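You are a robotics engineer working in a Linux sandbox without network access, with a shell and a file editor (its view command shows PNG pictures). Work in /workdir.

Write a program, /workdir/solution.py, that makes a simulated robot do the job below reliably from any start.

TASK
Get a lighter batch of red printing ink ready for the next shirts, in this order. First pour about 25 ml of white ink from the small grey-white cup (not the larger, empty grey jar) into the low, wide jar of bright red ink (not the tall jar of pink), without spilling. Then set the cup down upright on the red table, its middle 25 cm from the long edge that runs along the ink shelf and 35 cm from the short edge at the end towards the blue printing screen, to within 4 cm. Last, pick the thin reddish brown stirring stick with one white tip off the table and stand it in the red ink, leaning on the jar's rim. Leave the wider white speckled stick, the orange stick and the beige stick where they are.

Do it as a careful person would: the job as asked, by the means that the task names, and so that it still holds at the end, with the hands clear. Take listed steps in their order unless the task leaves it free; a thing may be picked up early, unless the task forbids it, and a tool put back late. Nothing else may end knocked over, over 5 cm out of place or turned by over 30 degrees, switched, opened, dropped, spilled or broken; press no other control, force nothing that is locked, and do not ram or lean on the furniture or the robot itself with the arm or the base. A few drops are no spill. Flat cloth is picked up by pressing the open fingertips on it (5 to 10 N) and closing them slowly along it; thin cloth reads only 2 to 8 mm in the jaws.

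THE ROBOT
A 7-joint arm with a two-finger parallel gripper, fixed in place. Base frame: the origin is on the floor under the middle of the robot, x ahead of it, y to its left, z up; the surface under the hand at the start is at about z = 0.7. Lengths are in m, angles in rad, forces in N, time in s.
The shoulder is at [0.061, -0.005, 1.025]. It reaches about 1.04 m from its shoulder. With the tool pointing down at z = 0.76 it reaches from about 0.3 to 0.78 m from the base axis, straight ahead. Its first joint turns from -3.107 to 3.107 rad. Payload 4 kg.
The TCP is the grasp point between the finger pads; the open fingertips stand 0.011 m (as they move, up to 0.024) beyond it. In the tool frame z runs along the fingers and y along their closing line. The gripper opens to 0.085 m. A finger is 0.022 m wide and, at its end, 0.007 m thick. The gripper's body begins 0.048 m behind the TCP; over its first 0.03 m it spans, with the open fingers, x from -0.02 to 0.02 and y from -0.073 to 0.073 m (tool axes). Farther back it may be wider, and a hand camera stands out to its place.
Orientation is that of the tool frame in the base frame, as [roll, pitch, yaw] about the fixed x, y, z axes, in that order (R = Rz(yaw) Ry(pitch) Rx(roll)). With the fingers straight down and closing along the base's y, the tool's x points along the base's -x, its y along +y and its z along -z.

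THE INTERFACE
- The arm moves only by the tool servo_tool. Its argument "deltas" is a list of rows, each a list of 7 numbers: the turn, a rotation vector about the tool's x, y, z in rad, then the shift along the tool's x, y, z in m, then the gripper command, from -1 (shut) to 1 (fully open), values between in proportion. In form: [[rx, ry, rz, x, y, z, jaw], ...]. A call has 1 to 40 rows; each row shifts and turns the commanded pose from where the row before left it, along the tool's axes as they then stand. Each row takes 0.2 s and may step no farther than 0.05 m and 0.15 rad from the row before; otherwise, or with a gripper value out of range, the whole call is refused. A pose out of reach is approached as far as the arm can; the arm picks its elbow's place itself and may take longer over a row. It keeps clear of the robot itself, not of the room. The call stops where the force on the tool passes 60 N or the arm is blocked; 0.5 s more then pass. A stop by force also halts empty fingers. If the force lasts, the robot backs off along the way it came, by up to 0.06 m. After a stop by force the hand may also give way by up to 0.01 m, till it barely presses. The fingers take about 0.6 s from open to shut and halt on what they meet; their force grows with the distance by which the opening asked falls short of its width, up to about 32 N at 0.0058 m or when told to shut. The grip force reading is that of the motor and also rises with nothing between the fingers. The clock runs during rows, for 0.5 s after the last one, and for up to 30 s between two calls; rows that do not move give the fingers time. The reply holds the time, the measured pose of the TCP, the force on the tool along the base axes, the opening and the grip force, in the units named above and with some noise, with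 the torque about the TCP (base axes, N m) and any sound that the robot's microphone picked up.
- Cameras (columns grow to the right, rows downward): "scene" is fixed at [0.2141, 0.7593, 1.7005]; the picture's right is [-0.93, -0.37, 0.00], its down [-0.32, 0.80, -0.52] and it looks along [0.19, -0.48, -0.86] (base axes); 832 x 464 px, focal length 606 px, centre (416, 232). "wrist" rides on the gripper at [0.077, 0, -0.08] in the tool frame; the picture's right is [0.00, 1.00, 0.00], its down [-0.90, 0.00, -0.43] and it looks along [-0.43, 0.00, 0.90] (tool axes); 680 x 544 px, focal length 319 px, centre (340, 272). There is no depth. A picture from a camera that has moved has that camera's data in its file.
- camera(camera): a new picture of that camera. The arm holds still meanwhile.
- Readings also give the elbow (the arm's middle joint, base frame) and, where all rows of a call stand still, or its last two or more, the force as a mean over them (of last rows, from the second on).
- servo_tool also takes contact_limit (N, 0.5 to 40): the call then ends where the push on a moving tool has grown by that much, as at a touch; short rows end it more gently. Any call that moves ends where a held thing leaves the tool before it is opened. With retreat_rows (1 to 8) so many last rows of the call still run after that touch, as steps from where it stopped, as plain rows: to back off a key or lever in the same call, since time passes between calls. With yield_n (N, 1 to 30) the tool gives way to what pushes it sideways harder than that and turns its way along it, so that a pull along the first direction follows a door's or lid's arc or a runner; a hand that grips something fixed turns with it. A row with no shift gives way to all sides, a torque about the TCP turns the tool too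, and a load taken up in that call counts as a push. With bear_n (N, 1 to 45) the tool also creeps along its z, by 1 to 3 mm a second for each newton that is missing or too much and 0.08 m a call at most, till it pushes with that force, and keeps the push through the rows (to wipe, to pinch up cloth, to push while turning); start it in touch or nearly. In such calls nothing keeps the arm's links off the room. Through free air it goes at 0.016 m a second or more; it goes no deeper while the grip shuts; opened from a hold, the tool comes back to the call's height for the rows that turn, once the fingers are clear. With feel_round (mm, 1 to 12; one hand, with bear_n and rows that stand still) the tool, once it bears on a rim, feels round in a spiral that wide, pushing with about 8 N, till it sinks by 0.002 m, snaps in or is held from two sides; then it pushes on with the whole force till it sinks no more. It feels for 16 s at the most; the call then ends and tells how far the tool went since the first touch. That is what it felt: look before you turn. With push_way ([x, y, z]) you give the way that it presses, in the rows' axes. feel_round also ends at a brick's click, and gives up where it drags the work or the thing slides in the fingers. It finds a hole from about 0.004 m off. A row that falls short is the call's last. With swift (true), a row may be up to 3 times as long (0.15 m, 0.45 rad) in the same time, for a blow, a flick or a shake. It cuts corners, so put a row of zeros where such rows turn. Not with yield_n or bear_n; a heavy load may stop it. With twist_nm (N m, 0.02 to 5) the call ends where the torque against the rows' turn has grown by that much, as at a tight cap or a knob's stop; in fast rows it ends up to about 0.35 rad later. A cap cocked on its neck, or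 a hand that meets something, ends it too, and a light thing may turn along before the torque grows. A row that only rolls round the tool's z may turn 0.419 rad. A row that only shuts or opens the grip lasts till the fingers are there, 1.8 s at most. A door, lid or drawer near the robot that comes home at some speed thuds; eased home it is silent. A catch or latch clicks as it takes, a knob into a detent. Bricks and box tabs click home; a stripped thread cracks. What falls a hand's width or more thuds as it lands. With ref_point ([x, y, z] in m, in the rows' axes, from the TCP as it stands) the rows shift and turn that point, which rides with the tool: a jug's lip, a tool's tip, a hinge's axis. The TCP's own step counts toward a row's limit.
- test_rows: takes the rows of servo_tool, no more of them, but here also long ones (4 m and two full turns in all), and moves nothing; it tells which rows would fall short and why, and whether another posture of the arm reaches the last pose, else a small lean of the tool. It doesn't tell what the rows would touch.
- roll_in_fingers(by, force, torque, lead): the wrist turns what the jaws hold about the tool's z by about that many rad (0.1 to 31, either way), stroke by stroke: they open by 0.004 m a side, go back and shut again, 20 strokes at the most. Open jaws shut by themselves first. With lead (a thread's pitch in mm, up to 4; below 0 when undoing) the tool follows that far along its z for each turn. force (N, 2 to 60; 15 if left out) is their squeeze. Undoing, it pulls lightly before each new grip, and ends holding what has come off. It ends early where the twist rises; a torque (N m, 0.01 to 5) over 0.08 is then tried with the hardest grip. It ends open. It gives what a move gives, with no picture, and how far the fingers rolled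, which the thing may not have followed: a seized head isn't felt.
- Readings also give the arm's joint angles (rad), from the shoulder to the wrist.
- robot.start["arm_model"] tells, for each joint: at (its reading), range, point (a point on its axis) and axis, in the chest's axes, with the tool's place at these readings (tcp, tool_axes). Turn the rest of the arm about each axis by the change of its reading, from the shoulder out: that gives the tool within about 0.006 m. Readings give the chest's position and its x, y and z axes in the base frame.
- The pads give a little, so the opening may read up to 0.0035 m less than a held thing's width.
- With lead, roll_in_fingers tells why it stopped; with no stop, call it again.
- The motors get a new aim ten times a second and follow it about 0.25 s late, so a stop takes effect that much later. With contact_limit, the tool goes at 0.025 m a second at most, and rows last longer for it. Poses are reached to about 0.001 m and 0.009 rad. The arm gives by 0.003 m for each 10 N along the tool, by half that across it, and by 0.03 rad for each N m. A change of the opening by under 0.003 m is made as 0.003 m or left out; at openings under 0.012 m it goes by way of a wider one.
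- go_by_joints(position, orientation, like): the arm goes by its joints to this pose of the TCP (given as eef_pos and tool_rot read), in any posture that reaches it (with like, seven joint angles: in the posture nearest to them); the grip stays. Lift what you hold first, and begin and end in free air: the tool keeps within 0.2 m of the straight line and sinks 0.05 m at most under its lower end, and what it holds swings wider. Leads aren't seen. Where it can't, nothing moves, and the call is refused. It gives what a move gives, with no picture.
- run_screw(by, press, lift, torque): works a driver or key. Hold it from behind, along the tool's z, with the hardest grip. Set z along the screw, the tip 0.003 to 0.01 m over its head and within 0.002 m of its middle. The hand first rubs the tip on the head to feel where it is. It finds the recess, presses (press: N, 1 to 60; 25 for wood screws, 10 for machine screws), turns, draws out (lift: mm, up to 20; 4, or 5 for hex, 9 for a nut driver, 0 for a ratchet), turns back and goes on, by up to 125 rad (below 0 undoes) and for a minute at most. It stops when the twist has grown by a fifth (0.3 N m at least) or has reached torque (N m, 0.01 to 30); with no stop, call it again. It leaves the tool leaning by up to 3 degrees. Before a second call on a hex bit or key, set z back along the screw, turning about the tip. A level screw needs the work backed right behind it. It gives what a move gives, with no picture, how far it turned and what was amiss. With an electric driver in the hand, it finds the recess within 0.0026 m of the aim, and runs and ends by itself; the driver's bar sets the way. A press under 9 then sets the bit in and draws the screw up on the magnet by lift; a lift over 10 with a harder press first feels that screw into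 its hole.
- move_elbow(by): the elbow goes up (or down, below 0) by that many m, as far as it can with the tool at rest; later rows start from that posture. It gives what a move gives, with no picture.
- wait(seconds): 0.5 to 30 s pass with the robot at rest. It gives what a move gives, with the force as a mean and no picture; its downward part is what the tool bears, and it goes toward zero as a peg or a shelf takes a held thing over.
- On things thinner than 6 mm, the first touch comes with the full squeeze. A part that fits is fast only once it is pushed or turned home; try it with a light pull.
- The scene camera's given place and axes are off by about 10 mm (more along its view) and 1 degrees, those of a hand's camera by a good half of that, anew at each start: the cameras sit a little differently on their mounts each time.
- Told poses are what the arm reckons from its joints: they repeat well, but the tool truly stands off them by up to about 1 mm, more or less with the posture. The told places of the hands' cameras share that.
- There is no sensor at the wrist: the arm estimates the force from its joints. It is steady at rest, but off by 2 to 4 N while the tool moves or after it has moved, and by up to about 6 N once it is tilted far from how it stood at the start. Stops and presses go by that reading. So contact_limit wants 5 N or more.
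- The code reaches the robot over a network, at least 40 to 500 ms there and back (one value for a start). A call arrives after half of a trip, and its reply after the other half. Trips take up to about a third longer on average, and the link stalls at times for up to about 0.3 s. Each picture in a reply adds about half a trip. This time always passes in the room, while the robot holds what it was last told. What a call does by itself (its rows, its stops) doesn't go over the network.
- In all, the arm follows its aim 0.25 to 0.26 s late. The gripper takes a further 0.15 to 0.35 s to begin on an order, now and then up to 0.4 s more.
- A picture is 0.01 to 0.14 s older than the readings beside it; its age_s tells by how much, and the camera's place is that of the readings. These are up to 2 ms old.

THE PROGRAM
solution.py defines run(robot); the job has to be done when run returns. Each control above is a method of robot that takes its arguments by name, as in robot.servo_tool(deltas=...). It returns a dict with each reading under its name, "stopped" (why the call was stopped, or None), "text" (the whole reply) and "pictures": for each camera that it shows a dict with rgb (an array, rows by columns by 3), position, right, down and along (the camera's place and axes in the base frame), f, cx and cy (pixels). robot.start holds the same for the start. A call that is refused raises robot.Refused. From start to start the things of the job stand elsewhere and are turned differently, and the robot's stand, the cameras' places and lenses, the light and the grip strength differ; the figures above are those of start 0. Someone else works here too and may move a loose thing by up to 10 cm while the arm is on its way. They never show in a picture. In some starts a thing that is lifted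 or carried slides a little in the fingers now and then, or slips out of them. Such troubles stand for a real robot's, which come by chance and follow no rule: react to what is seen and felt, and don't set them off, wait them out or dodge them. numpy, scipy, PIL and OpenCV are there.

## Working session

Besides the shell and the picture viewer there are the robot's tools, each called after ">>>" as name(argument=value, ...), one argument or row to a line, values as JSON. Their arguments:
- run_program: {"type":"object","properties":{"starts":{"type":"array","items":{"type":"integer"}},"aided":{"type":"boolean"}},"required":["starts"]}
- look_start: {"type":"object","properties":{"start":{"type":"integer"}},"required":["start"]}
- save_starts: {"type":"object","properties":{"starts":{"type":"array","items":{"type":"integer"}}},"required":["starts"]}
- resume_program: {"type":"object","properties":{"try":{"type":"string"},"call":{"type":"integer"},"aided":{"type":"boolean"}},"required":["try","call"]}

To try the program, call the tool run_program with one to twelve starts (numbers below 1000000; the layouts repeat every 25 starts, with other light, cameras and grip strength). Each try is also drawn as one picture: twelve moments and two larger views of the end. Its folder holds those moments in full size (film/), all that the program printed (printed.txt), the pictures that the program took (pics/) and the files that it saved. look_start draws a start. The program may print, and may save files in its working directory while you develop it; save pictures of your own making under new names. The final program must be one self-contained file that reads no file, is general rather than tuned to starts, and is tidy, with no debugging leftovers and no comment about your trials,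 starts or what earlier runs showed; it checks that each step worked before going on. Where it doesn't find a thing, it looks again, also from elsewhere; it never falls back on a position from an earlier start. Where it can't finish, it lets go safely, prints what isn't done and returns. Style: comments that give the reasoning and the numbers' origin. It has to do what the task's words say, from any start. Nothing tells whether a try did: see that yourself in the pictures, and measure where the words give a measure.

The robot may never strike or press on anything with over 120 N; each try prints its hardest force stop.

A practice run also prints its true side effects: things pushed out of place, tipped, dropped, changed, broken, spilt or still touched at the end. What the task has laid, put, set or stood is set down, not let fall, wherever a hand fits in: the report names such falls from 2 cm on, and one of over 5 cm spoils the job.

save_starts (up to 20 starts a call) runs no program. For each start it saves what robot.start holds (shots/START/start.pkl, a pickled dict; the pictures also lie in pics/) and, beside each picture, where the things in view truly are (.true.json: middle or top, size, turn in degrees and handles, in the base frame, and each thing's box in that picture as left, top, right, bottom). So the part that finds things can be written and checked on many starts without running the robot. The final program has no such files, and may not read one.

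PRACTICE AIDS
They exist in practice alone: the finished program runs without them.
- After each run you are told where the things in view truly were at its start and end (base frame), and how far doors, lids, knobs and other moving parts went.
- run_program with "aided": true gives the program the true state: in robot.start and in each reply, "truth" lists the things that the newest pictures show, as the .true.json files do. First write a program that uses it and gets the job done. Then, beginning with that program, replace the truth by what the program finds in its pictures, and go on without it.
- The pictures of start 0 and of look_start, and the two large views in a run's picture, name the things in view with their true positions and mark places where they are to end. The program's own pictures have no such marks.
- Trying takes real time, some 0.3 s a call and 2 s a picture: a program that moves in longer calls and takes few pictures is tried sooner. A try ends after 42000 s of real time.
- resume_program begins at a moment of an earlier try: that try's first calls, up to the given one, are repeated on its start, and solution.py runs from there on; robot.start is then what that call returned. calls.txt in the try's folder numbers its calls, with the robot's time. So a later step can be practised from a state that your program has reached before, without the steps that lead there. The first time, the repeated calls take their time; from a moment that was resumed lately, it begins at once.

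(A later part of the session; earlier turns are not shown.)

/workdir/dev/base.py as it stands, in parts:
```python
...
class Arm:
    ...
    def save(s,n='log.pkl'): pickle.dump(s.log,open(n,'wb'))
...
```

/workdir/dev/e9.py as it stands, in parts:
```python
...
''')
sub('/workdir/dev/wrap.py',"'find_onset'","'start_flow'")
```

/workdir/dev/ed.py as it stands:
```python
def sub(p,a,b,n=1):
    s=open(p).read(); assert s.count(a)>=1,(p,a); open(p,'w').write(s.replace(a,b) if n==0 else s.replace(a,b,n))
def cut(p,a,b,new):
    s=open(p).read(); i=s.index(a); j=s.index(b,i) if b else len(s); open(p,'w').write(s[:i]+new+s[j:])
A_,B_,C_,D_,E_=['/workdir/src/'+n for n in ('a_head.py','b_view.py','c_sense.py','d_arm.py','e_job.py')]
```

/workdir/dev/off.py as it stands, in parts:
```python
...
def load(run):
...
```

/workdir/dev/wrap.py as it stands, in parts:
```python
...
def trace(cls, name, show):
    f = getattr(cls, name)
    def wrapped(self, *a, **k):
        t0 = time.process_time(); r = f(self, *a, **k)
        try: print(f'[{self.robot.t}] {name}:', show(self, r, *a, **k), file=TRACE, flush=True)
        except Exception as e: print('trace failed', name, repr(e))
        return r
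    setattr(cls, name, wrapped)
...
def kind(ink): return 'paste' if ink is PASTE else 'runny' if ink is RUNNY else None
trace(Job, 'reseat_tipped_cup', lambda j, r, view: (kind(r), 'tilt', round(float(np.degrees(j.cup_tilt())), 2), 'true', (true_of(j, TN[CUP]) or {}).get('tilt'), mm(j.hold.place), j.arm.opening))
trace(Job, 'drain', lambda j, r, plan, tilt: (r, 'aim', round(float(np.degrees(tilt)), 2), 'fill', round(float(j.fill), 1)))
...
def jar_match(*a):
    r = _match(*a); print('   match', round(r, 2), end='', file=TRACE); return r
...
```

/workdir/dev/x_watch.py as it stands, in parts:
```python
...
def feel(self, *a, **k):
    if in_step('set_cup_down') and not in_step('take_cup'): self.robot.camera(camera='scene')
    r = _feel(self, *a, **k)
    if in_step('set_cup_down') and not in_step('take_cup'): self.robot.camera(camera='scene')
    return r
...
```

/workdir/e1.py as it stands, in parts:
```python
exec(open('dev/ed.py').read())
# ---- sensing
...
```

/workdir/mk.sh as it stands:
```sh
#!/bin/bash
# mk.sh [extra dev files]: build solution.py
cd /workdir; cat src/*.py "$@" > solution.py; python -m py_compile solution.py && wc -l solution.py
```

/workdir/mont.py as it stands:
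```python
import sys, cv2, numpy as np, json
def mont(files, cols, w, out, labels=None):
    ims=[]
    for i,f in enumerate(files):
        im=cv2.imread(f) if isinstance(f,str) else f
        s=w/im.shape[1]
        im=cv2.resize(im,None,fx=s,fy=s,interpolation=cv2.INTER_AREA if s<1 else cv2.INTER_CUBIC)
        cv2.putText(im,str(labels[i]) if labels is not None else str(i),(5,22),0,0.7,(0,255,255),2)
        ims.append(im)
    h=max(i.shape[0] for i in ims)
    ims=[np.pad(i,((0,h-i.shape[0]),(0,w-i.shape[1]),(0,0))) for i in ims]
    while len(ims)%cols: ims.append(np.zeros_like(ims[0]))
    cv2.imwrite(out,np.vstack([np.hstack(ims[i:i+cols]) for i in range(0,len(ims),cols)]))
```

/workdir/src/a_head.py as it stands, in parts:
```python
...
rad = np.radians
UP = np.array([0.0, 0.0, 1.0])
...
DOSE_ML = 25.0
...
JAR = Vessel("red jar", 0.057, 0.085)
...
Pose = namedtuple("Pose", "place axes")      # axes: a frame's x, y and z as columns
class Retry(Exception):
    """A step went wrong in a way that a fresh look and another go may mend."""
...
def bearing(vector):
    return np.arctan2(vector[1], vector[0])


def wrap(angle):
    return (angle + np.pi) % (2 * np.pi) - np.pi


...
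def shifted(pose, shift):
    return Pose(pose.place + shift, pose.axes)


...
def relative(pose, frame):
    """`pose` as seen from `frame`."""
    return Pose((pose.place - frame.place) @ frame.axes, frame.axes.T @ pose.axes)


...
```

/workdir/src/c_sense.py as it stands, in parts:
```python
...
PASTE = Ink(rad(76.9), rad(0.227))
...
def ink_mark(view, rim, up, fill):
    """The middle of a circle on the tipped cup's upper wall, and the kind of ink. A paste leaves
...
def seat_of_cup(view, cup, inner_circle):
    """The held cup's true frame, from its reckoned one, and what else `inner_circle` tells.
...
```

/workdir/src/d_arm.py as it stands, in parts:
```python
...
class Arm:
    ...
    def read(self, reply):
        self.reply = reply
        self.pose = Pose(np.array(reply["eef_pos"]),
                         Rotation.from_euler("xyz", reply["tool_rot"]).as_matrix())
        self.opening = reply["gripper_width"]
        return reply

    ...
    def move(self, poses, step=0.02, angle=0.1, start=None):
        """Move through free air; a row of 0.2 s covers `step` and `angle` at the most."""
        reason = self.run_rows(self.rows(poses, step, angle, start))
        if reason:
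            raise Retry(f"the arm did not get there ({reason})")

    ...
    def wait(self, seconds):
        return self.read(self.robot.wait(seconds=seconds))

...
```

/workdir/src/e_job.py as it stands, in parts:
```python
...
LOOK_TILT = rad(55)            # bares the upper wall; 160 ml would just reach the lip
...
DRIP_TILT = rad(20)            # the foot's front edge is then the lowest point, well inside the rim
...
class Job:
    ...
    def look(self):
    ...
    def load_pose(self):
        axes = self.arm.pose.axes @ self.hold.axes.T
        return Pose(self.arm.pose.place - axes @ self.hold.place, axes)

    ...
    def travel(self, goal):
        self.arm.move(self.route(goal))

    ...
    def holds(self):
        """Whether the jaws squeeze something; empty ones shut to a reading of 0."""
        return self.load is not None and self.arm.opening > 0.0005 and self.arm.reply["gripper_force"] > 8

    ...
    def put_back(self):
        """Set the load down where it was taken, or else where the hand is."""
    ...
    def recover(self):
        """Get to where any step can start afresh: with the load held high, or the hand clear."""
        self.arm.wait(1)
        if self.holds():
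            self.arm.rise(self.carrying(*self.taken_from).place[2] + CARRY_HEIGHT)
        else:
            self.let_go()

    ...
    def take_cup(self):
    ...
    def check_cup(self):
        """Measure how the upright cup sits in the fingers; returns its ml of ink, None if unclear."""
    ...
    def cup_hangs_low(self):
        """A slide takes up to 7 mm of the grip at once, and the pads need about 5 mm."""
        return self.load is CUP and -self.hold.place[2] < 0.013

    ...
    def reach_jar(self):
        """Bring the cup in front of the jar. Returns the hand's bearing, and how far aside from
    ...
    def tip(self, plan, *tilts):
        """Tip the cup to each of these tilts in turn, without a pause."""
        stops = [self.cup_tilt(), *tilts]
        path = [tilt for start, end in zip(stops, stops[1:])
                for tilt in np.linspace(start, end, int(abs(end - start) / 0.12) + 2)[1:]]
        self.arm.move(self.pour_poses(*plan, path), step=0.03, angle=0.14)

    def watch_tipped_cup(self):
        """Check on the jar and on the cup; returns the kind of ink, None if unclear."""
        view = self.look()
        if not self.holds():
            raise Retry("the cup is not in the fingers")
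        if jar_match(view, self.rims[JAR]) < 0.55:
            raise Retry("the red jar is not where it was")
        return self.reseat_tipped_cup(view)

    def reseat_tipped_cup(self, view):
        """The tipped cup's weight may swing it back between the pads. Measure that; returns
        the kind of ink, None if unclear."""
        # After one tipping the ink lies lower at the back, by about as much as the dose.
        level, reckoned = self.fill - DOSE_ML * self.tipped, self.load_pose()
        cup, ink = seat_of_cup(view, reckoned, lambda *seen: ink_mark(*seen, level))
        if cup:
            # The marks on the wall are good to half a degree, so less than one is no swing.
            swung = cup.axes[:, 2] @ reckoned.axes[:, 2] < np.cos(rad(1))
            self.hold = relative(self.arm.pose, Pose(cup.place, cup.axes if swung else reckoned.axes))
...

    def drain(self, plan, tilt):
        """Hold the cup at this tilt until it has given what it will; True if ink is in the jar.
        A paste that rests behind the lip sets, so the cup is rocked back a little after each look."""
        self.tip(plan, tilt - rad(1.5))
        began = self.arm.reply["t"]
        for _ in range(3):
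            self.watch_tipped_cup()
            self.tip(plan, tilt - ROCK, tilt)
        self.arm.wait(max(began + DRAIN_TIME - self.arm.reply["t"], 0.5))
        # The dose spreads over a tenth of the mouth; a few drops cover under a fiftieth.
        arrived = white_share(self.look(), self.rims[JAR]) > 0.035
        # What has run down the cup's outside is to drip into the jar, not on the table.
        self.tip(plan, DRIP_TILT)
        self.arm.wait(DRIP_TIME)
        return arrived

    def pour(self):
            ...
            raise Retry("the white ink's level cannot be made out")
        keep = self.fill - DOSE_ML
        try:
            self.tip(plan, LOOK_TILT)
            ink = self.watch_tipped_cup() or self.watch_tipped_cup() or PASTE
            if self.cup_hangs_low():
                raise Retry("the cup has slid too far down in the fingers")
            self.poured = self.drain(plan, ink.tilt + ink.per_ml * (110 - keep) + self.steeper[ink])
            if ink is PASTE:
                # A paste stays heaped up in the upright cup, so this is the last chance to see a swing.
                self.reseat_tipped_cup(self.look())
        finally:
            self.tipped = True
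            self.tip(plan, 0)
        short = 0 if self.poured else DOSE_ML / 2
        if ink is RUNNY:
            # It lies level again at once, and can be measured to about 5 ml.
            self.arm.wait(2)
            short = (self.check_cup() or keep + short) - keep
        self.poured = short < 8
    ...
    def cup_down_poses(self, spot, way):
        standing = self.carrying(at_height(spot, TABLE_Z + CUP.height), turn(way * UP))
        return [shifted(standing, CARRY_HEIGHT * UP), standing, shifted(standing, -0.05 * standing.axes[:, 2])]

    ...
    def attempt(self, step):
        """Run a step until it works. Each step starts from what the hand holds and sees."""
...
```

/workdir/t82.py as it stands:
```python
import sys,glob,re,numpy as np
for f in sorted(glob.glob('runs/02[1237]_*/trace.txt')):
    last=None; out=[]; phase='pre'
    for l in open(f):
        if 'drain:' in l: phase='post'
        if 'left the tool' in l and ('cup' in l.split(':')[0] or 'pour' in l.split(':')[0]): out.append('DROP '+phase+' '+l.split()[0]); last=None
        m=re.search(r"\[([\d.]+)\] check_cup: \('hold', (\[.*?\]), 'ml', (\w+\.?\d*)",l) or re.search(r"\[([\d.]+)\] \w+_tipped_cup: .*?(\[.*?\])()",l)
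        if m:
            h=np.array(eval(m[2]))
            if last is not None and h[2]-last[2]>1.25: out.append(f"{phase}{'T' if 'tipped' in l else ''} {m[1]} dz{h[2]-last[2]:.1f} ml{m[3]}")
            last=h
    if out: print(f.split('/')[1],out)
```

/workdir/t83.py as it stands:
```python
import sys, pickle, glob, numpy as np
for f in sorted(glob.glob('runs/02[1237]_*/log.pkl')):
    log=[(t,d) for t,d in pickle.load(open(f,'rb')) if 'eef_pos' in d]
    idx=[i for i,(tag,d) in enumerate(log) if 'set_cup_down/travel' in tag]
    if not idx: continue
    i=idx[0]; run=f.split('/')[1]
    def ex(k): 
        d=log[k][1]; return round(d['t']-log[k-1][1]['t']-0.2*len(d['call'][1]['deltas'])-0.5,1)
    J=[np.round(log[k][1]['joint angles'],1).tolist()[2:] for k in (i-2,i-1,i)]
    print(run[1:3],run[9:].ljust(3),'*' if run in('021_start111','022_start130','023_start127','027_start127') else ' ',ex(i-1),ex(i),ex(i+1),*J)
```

```bash
cd /workdir && sed -i "s/d\['call'\]\[1\]\['deltas'\]/d['call'][1].get('deltas',[])/" t83.py && python t83.py
```

```text
21 100   2.4 0.6 0.9 [-0.6, 1.9, -1.7, -1.0, 0.9] [-0.6, 1.9, -1.7, -1.0, 0.9] [-0.4, 1.8, -1.5, -0.3, 1.5]
21 101   2.2 0.4 0.6 [0.5, 2.1, 1.1, 0.3, -2.0] [0.5, 2.1, 1.1, 0.3, -2.0] [1.0, 1.9, 1.4, -0.5, -1.7]
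21 102   2.1 0.2 0.5 [0.5, 1.4, 0.3, 0.6, -1.3] [0.5, 1.4, 0.3, 0.6, -1.3] [-0.1, 1.4, 0.5, 0.3, -0.4]
21 104   2.1 0.1 0.3 [1.0, 1.0, -0.3, 0.9, -1.0] [1.0, 1.0, -0.3, 0.9, -1.0] [0.6, 1.1, -0.3, 0.5, -0.4]
21 105   2.1 0.3 0.5 [-0.4, 1.8, 1.3, 0.9, -2.2] [-0.4, 1.8, 1.3, 0.9, -2.2] [-0.3, 1.9, 1.8, 0.2, -1.8]
21 106   2.2 0.4 0.7 [1.1, 2.2, 0.1, 0.3, -1.3] [1.1, 2.2, 0.1, 0.3, -1.3] [0.3, 2.0, 0.9, -0.2, -1.0]
21 108   2.2 0.9 1.0 [-0.4, 1.8, 1.3, 0.9, -2.2] [-0.4, 1.8, 1.3, 0.9, -2.2] [-0.5, 1.8, 1.3, 0.2, -1.0]
21 109   2.1 0.5 0.6 [0.5, 1.7, 0.6, 0.7, -1.8] [0.5, 1.7, 0.6, 0.7, -1.8] [0.5, 1.8, 1.6, -0.7, -1.2]
21 111 * 2.0 1.0 0.3 [0.2, 1.2, 0.5, 1.0, -1.7] [0.2, 1.2, 0.5, 1.0, -1.7] [-1.2, 1.3, 0.8, 0.8, 0.6]
21 53    2.2 0.4 0.6 [-0.3, 2.1, -1.0, 0.6, 2.2] [-0.3, 2.1, -1.0, 0.6, 2.2] [0.1, 2.0, -2.4, 0.1, 2.4]
22 107   0.4 0.4 0.5 [-0.5, 1.1, -0.2, 1.3, -0.6] [0.4, 1.8, 0.7, 0.5, -1.7] [0.1, 1.7, 0.8, 0.2, -1.1]
22 110   0.8 0.8 1.1 [-1.2, 1.2, -2.7, -1.2, 2.1] [-0.5, 1.9, -1.8, -1.0, 0.9] [-0.1, 1.8, -1.4, 0.1, 1.5]
22 111   0.2 0.2 0.5 [-0.5, 1.1, -0.2, 1.0, -0.9] [0.3, 1.3, 0.6, 1.0, -1.8] [-1.4, 1.3, 1.0, 0.8, 0.5]
22 125   0.3 0.2 0.4 [-1.2, 1.1, -2.7, -1.4, 2.2] [-0.4, 2.0, -1.6, -0.8, 0.9] [-0.2, 1.8, -1.0, 0.0, 1.2]
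22 126   0.1 0.2 0.5 [-0.0, 1.2, -0.4, 1.4, -0.8] [0.6, 1.7, 0.4, 0.7, -1.8] [0.3, 1.9, 1.1, -0.1, -1.2]
22 127   0.3 0.2 0.4 [-0.7, 1.1, -0.4, 0.9, -0.5] [0.5, 1.4, 0.4, 0.6, -1.3] [-0.4, 1.3, 0.6, 0.3, -0.3]
22 128   0.7 0.4 0.6 [0.8, 1.8, 0.1, 0.8, 0.8] [-0.2, 2.1, -1.0, 0.7, 2.3] [0.1, 2.0, -2.4, 0.1, 2.4]
22 129   0.1 0.3 0.4 [0.1, 1.1, -1.2, 1.0, -0.3] [1.0, 0.9, -0.3, 0.9, -1.1] [0.4, 1.1, -0.3, 0.4, -0.1]
22 130 * 0.9 0.5 1.0 [-1.1, 1.1, 0.3, 1.3, -1.0] [-0.4, 1.8, 1.3, 0.9, -2.1] [-0.1, 1.8, 2.0, -0.2, -1.6]
22 131   1.2 1.0 1.4 [0.9, 1.4, -0.9, 1.8, -0.0] [1.5, 2.2, -0.9, 0.5, -0.3] [-0.1, 2.0, -0.1, -0.2, 0.2]
22 133   0.3 0.2 0.5 [-1.1, 1.1, 0.3, 1.3, -1.0] [-0.4, 1.8, 1.3, 0.9, -2.2] [-0.1, 1.8, 1.8, -0.1, -1.6]
22 134   0.5 0.4 0.8 [-0.4, 1.3, -0.4, 1.1, -0.7] [0.5, 1.7, 0.6, 0.7, -1.7] [0.5, 1.8, 1.6, -0.7, -1.2]
23 106   0.1 0.5 0.7 [0.7, 2.1, 0.0, 0.5, -1.0] [1.1, 2.2, 0.1, 0.3, -1.4] [0.3, 2.0, 0.9, -0.2, -1.0]
23 107   0.1 0.3 0.5 [0.0, 1.7, 0.4, 0.6, -1.3] [0.5, 1.8, 0.8, 0.5, -1.8] [0.2, 1.8, 1.0, 0.1, -1.3]
23 108   0.3 0.5 0.9 [-0.6, 1.7, 1.0, 0.8, -1.7] [-0.4, 1.8, 1.3, 0.9, -2.2] [-0.3, 1.8, 1.6, 0.2, -1.5]
23 110   0.3 0.8 1.0 [-0.7, 1.8, -2.1, -0.8, 1.4] [-0.5, 1.9, -1.7, -1.0, 0.9] [-0.4, 1.8, -1.5, -0.2, 1.6]
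23 111   0.0 0.2 0.4 [0.0, 1.3, 0.4, 0.9, -1.5] [0.3, 1.3, 0.6, 1.0, -1.8] [-1.4, 1.3, 1.0, 0.8, 0.5]
23 127 * 0.1 0.2 0.4 [0.9, 1.3, 2.0, -1.0, -1.5] [0.7, 1.2, 1.8, -1.2, -1.4] [1.0, 1.3, 1.8, -0.7, -2.3]
23 130   0.2 0.8 1.3 [-0.6, 1.7, 0.9, 0.8, -1.6] [-0.4, 1.8, 1.3, 0.9, -2.1] [-0.5, 1.8, 1.4, 0.2, -1.1]
23 131   0.5 1.0 1.4 [1.4, 2.1, -0.8, 0.8, -0.2] [1.5, 2.2, -0.9, 0.5, -0.3] [-0.1, 2.0, -0.2, -0.1, 0.2]
23 132   0.4 0.7 0.8 [0.0, 1.7, 0.4, 0.6, -1.3] [0.4, 1.8, 0.8, 0.5, -1.8] [-0.1, 1.8, 1.2, 0.1, -1.2]
23 134   0.2 0.5 1.1 [0.2, 1.6, 0.3, 0.7, -1.4] [0.5, 1.7, 0.6, 0.7, -1.7] [0.3, 1.9, 1.4, -0.3, -1.3]
23 135   0.2 0.5 0.7 [-0.8, 1.8, -2.1, -0.9, 1.3] [-0.6, 1.9, -1.7, -1.0, 0.9] [-0.5, 1.8, -1.5, -0.3, 1.6]
23 137   0.2 0.7 0.7 [0.4, 1.6, 0.0, 0.7, -1.2] [0.7, 1.6, 0.2, 0.6, -1.5] [-1.4, 1.3, 0.8, 0.9, 0.7]
27 127 * 0.3 0.2 1.1 [0.8, 1.3, 2.0, -1.0, -1.4] [0.6, 1.3, 1.8, -1.2, -1.3] [0.8, 1.4, 1.7, -0.7, -2.0]
27 130   0.8 0.5 0.9 [-0.6, 1.7, 0.9, 0.8, -1.6] [-0.4, 1.8, 1.3, 0.9, -2.1] [-0.3, 1.8, 1.4, 0.4, -1.6]
27 134   0.9 0.4 0.7 [0.2, 1.6, 0.3, 0.7, -1.4] [0.5, 1.7, 0.6, 0.7, -1.7] [0.4, 1.9, 1.4, -0.3, -1.3]
27 137   0.6 0.4 0.6 [0.4, 1.5, 0.0, 0.7, -1.1] [0.7, 1.6, 0.2, 0.6, -1.4] [-1.4, 1.3, 0.8, 0.9, 0.7]
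27 152   0.4 0.1 0.4 [0.1, 1.3, 0.2, 0.7, -1.1] [0.4, 1.3, 0.4, 0.6, -1.3] [-0.2, 1.3, 0.5, 0.3, -0.4]
27 155   1.0 0.7 0.9 [-0.6, 1.7, 0.9, 0.8, -1.7] [-0.3, 1.8, 1.3, 0.9, -2.2] [-0.2, 1.9, 1.8, 0.2, -1.8]
27 161   1.5 1.0 1.4 [-0.0, 1.2, 0.3, 1.0, -1.4] [0.2, 1.2, 0.5, 1.0, -1.7] [-1.1, 1.2, 0.7, 0.8, 0.6]
```

```bash
cd /workdir && cat > t84.py <<'EOF'
exec(open('dev/off.py').read())
from mont import mont
ims=[];lab=[]
run=sys.argv[1]; V,S,m=load(run)
for v in V:
    if any(k in v.tag for k in sys.argv[2:]):
        T={t['name']:t for t in v.truth}
        ims.append((255*(v.rgb[200:500,190:490,::-1]/255)**0.8).astype(np.uint8).copy()); lab.append(f"{v.read['t']} {T.get('white mixing cup',{}).get('tilt')}")
mont(ims,8,230,'v/m.png',lab)
EOF
python t84.py 027_start159 check_cup pour/look
```

```text
(no output)
```

View /workdir/v/m.png

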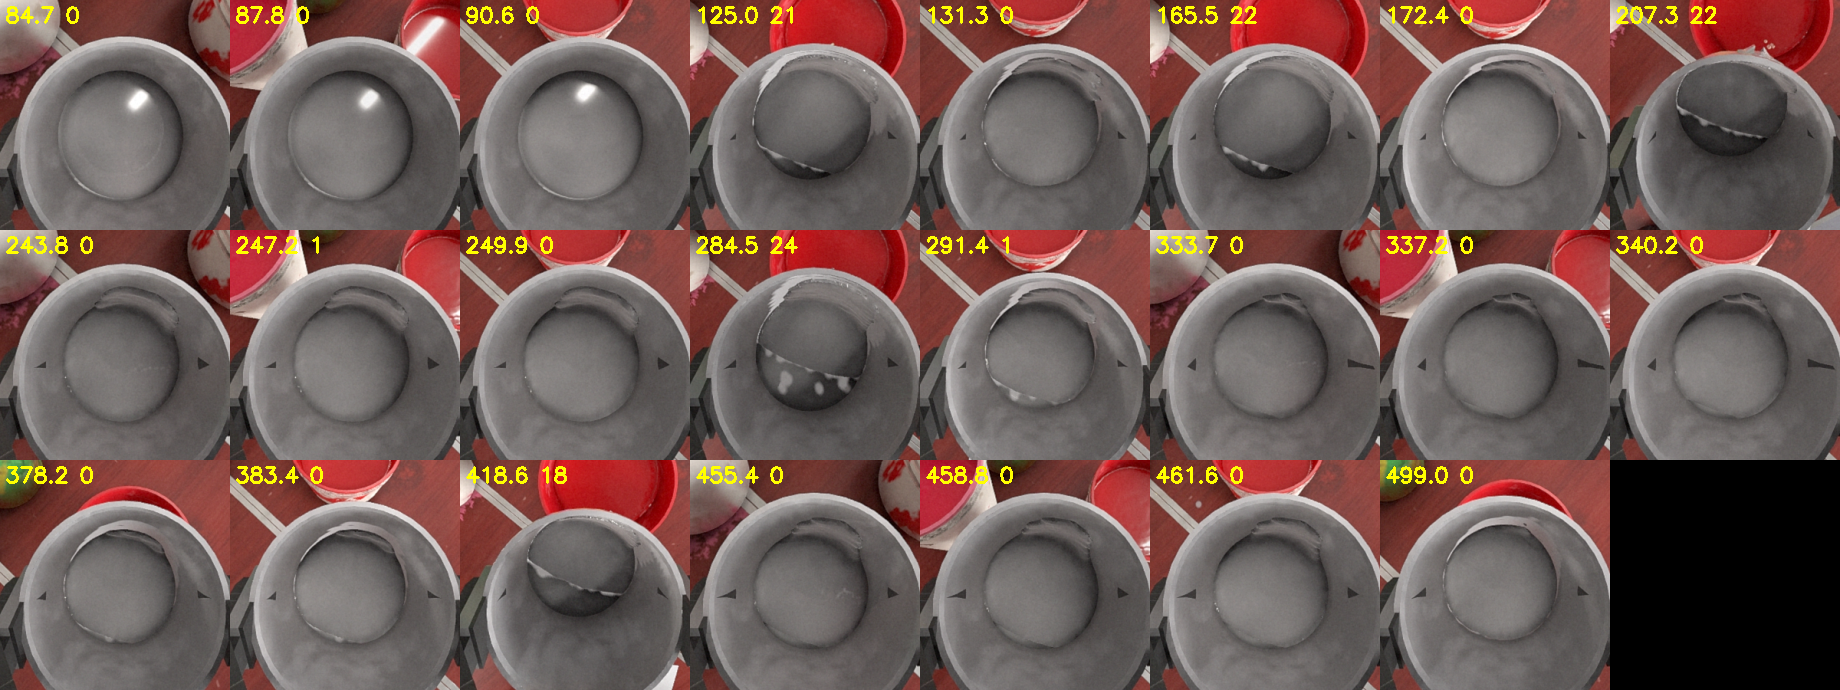

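```bash
cd /workdir && python - <<'EOF'
exec(open('dev/ed.py').read())
sub(E_,'''            if ink is PASTE:
                # A paste stays heaped up in the upright cup, so this is the last chance to see a swing.
                self.reseat_tipped_cup(self.look())
''','')
cut(E_,'    def watch_tipped_cup(self):','    def drain(self','''    def watch_tipped_cup(self):
        """Check on the jar, and on how the cup sits: its weight may swing it back between the
        pads. Returns the kind of ink, None if unclear."""
        view, reckoned = self.look(), self.load_pose()
        if not self.holds():
            raise Retry("the cup is not in the fingers")
        if jar_match(view, self.rims[JAR]) < 0.55:
            raise Retry("the red jar is not where it was")
        # After one tipping the ink lies lower at the back, by about as much as the dose.
        level = self.fill - DOSE_ML * self.tipped
        cup, ink = seat_of_cup(view, reckoned, lambda *seen: ink_mark(*seen, level))
        if cup:
            # The marks on the wall are good to half a degree, so less than one is no swing.
            swung = cup.axes[:, 2] @ reckoned.axes[:, 2] < np.cos(rad(1))
            self.hold = relative(self.arm.pose, Pose(cup.place, cup.axes if swung else reckoned.axes))
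        return ink

''')
sub('dev/wrap.py',"trace(Job, 'reseat_tipped_cup'","trace(Job, 'watch_tipped_cup'")
sub('dev/wrap.py',"lambda j, r, view: (kind(r), 'tilt'","lambda j, r: (kind(r), 'tilt'")
EOF
cat > dev/x_cycle.py <<'EOF'

def cyc_look(job): job.arm.look()
def _run(robot):
    job = Job(robot); arm = job.arm
    job.attempt(job.survey)
    for i in range(N):
        try:
            if job.cup_hangs_low(): job.put_back()
            if not job.load: job.take_cup()
            plan = job.reach_jar()
            job.tip(plan, LOOK_TILT); job.watch_tipped_cup()
            job.tip(plan, rad(70)); arm.wait(3)
            job.tip(plan, DRIP_TILT); arm.wait(3); cyc_look(job)
            job.tip(plan, 0); cyc_look(job)
            way = bearing(job.spot)
            above, standing, _ = job.cup_down_poses(job.spot, way)
            job.travel(above); cyc_look(job); job.check_cup()
            robot.camera(camera='scene')
            standing = job.cup_down_poses(job.spot, way)[1]
            arm.move([shifted(standing, 0.02 * UP)], step=0.015)
            arm.feel([shifted(standing, 0.01 * UP), shifted(standing, -0.012 * UP)], 6, 0.003); arm.wait(1)
            arm.move([above]); cyc_look(job)
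            robot.camera(camera='scene')
        except Retry as e:
            print(i, e); job.recover()
    job.put_back()
N = 8
EOF
./mk.sh dev/wrap.py dev/x_cycle.py
```

```text
1523 solution.py
```

>>> run_program(
  starts=[127,130],
  aided=true,
)

```text
start 127: the program ran to its end; ended at 376 s after 238 calls; force stops 0; side effects: none; picture: runs/029_start127/film.png
truly, at the start (base frame, m): white mixing cup middle [0.414, 0.419, 0.747], turned 52.0 degrees; red ink jar middle [0.624, 0.405, 0.743], turned -70.0 degrees; folding table top [0.58, 0.297, 0.7], turned -45.0 degrees; stirring stick middle [0.652, 0.073, 0.702], turned -45.0 degrees; sponge middle [0.274, 0.394, 0.718]; paper sheet middle [0.292, 0.394, 0.7], its own corners [[0.202, 0.314, 0.7], [0.352, 0.29, 0.7], [0.381, 0.474, 0.7], [0.231, 0.498, 0.7]], 100% lying open
truly, at the end (base frame, m): white mixing cup middle [0.415, 0.423, 0.747], turned 50.0 degrees; red ink jar middle [0.624, 0.405, 0.743], turned -70.0 degrees; folding table top [0.58, 0.297, 0.7], turned -45.0 degrees; stirring stick middle [0.652, 0.073, 0.702], turned -45.0 degrees; red jar top [0.624, 0.405, 0.704], turned -70.0 degrees; sponge middle [0.274, 0.394, 0.718]; paper sheet middle [0.292, 0.394, 0.7], its own corners [[0.202, 0.314, 0.7], [0.352, 0.29, 0.7], [0.381, 0.474, 0.7], [0.231, 0.498, 0.7]], 100% lying open; empty grey jar middle [0.444, 0.678, 0.766], turned -45.0 degrees; open mixing tub middle [0.187, 0.576, 0.748], turned -45.0 degrees; pink jar middle [0.646, 0.584, 0.778], turned -45.0 degrees; stirring stick middle [0.743, 0.542, 0.811], turned 179.0 degrees; green jar middle [0.742, 0.526, 0.78], turned -45.0 degrees; flat stick middle [0.103, 0.553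, 0.702], turned 46.0 degrees
4 the cup has slid too far down in the fingers
5 the cup does not sit in the fingers as it should
end at 375.9 calls 228 low elbow 1.138

start 130: the program ran to its end; ended at 472 s after 255 calls; force stops 0; side effects: none; picture: runs/029_start130/film.png
truly, at the start (base frame, m): white mixing cup middle [0.268, 0.329, 0.747], turned -146.0 degrees; red ink jar middle [0.447, 0.422, 0.743], turned 35.0 degrees; folding table top [0.403, 0.333, 0.7], turned -45.0 degrees; stirring stick middle [0.475, 0.108, 0.702], turned -45.0 degrees; sponge middle [0.097, 0.429, 0.718]; paper sheet middle [0.115, 0.429, 0.7], its own corners [[0.026, 0.349, 0.7], [0.176, 0.326, 0.7], [0.205, 0.509, 0.7], [0.055, 0.533, 0.7]], 100% lying open; open mixing tub middle [0.01, 0.612, 0.748], turned -45.0 degrees; flat stick middle [-0.074, 0.588, 0.702], turned 46.0 degrees; empty grey jar middle [0.267, 0.713, 0.766], turned -45.0 degrees
truly, at the end (base frame, m): white mixing cup middle [0.27, 0.332, 0.747], turned -135.0 degrees; red ink jar middle [0.447, 0.422, 0.743], turned 35.0 degrees; folding table top [0.403, 0.333, 0.7], turned -45.0 degrees; stirring stick middle [0.475, 0.108, 0.702], turned -45.0 degrees; red jar top [0.447, 0.422, 0.704], turned 35.0 degrees; sponge middle [0.097, 0.429, 0.718]; paper sheet middle [0.115, 0.429, 0.7], its own corners [[0.026, 0.349, 0.7], [0.176, 0.326, 0.7], [0.205, 0.509, 0.7], [0.055, 0.533, 0.7]], 100% lying open; pink jar middle [0.469, 0.62, 0.778], turned -45.0 degrees; open mixing tub middle [0.01, 0.612, 0.748], turned -45.0 degrees; stirring stick middle [0.566, 0.577, 0.811], turned 179.0 degrees; empty grey jar middle [0.267, 0.713, 0.766], turned -45.0 degrees
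3 the cup has slid too far down in the fingers
end at 471.9 calls 245 low elbow 1.177
```

```bash
cd /workdir && python t84.py 029_start127 cyc_look && cp v/m.png v/n.png && python t84.py 029_start130 cyc_look && python - <<'EOF'
from PIL import Image
a=Image.open('/workdir/v/n.png'); b=Image.open('/workdir/v/m.png')
m=Image.new('RGB',(a.width,a.height+b.height)); m.paste(a,(0,0)); m.paste(b,(0,a.height)); m=m.resize((m.width*4//5,m.height*4//5)); m.save('/workdir/v/m.png'); print(m.size)
EOF
sed -i 's/runs\/02\[1237\]_/runs\/029_/' t82.py; python t82.py
```

```text
(1472, 1288)
029_start127 ['pre 120.3 dz3.0 mlNone', 'pre 139.7 dz1.4 mlNone', 'preT 187.2 dz2.1 ml', 'pre 217.5 dz5.6 mlNone', 'pre 328.6 dz2.2 ml111.3', 'preT 332.2 dz2.0 ml']
029_start130 ['pre 160.4 dz2.3 mlNone', 'pre 197.8 dz4.5 mlNone', 'pre 212.8 dz4.0 mlNone', 'pre 339.1 dz4.8 mlNone', 'pre 360.8 dz9.9 mlNone']
```

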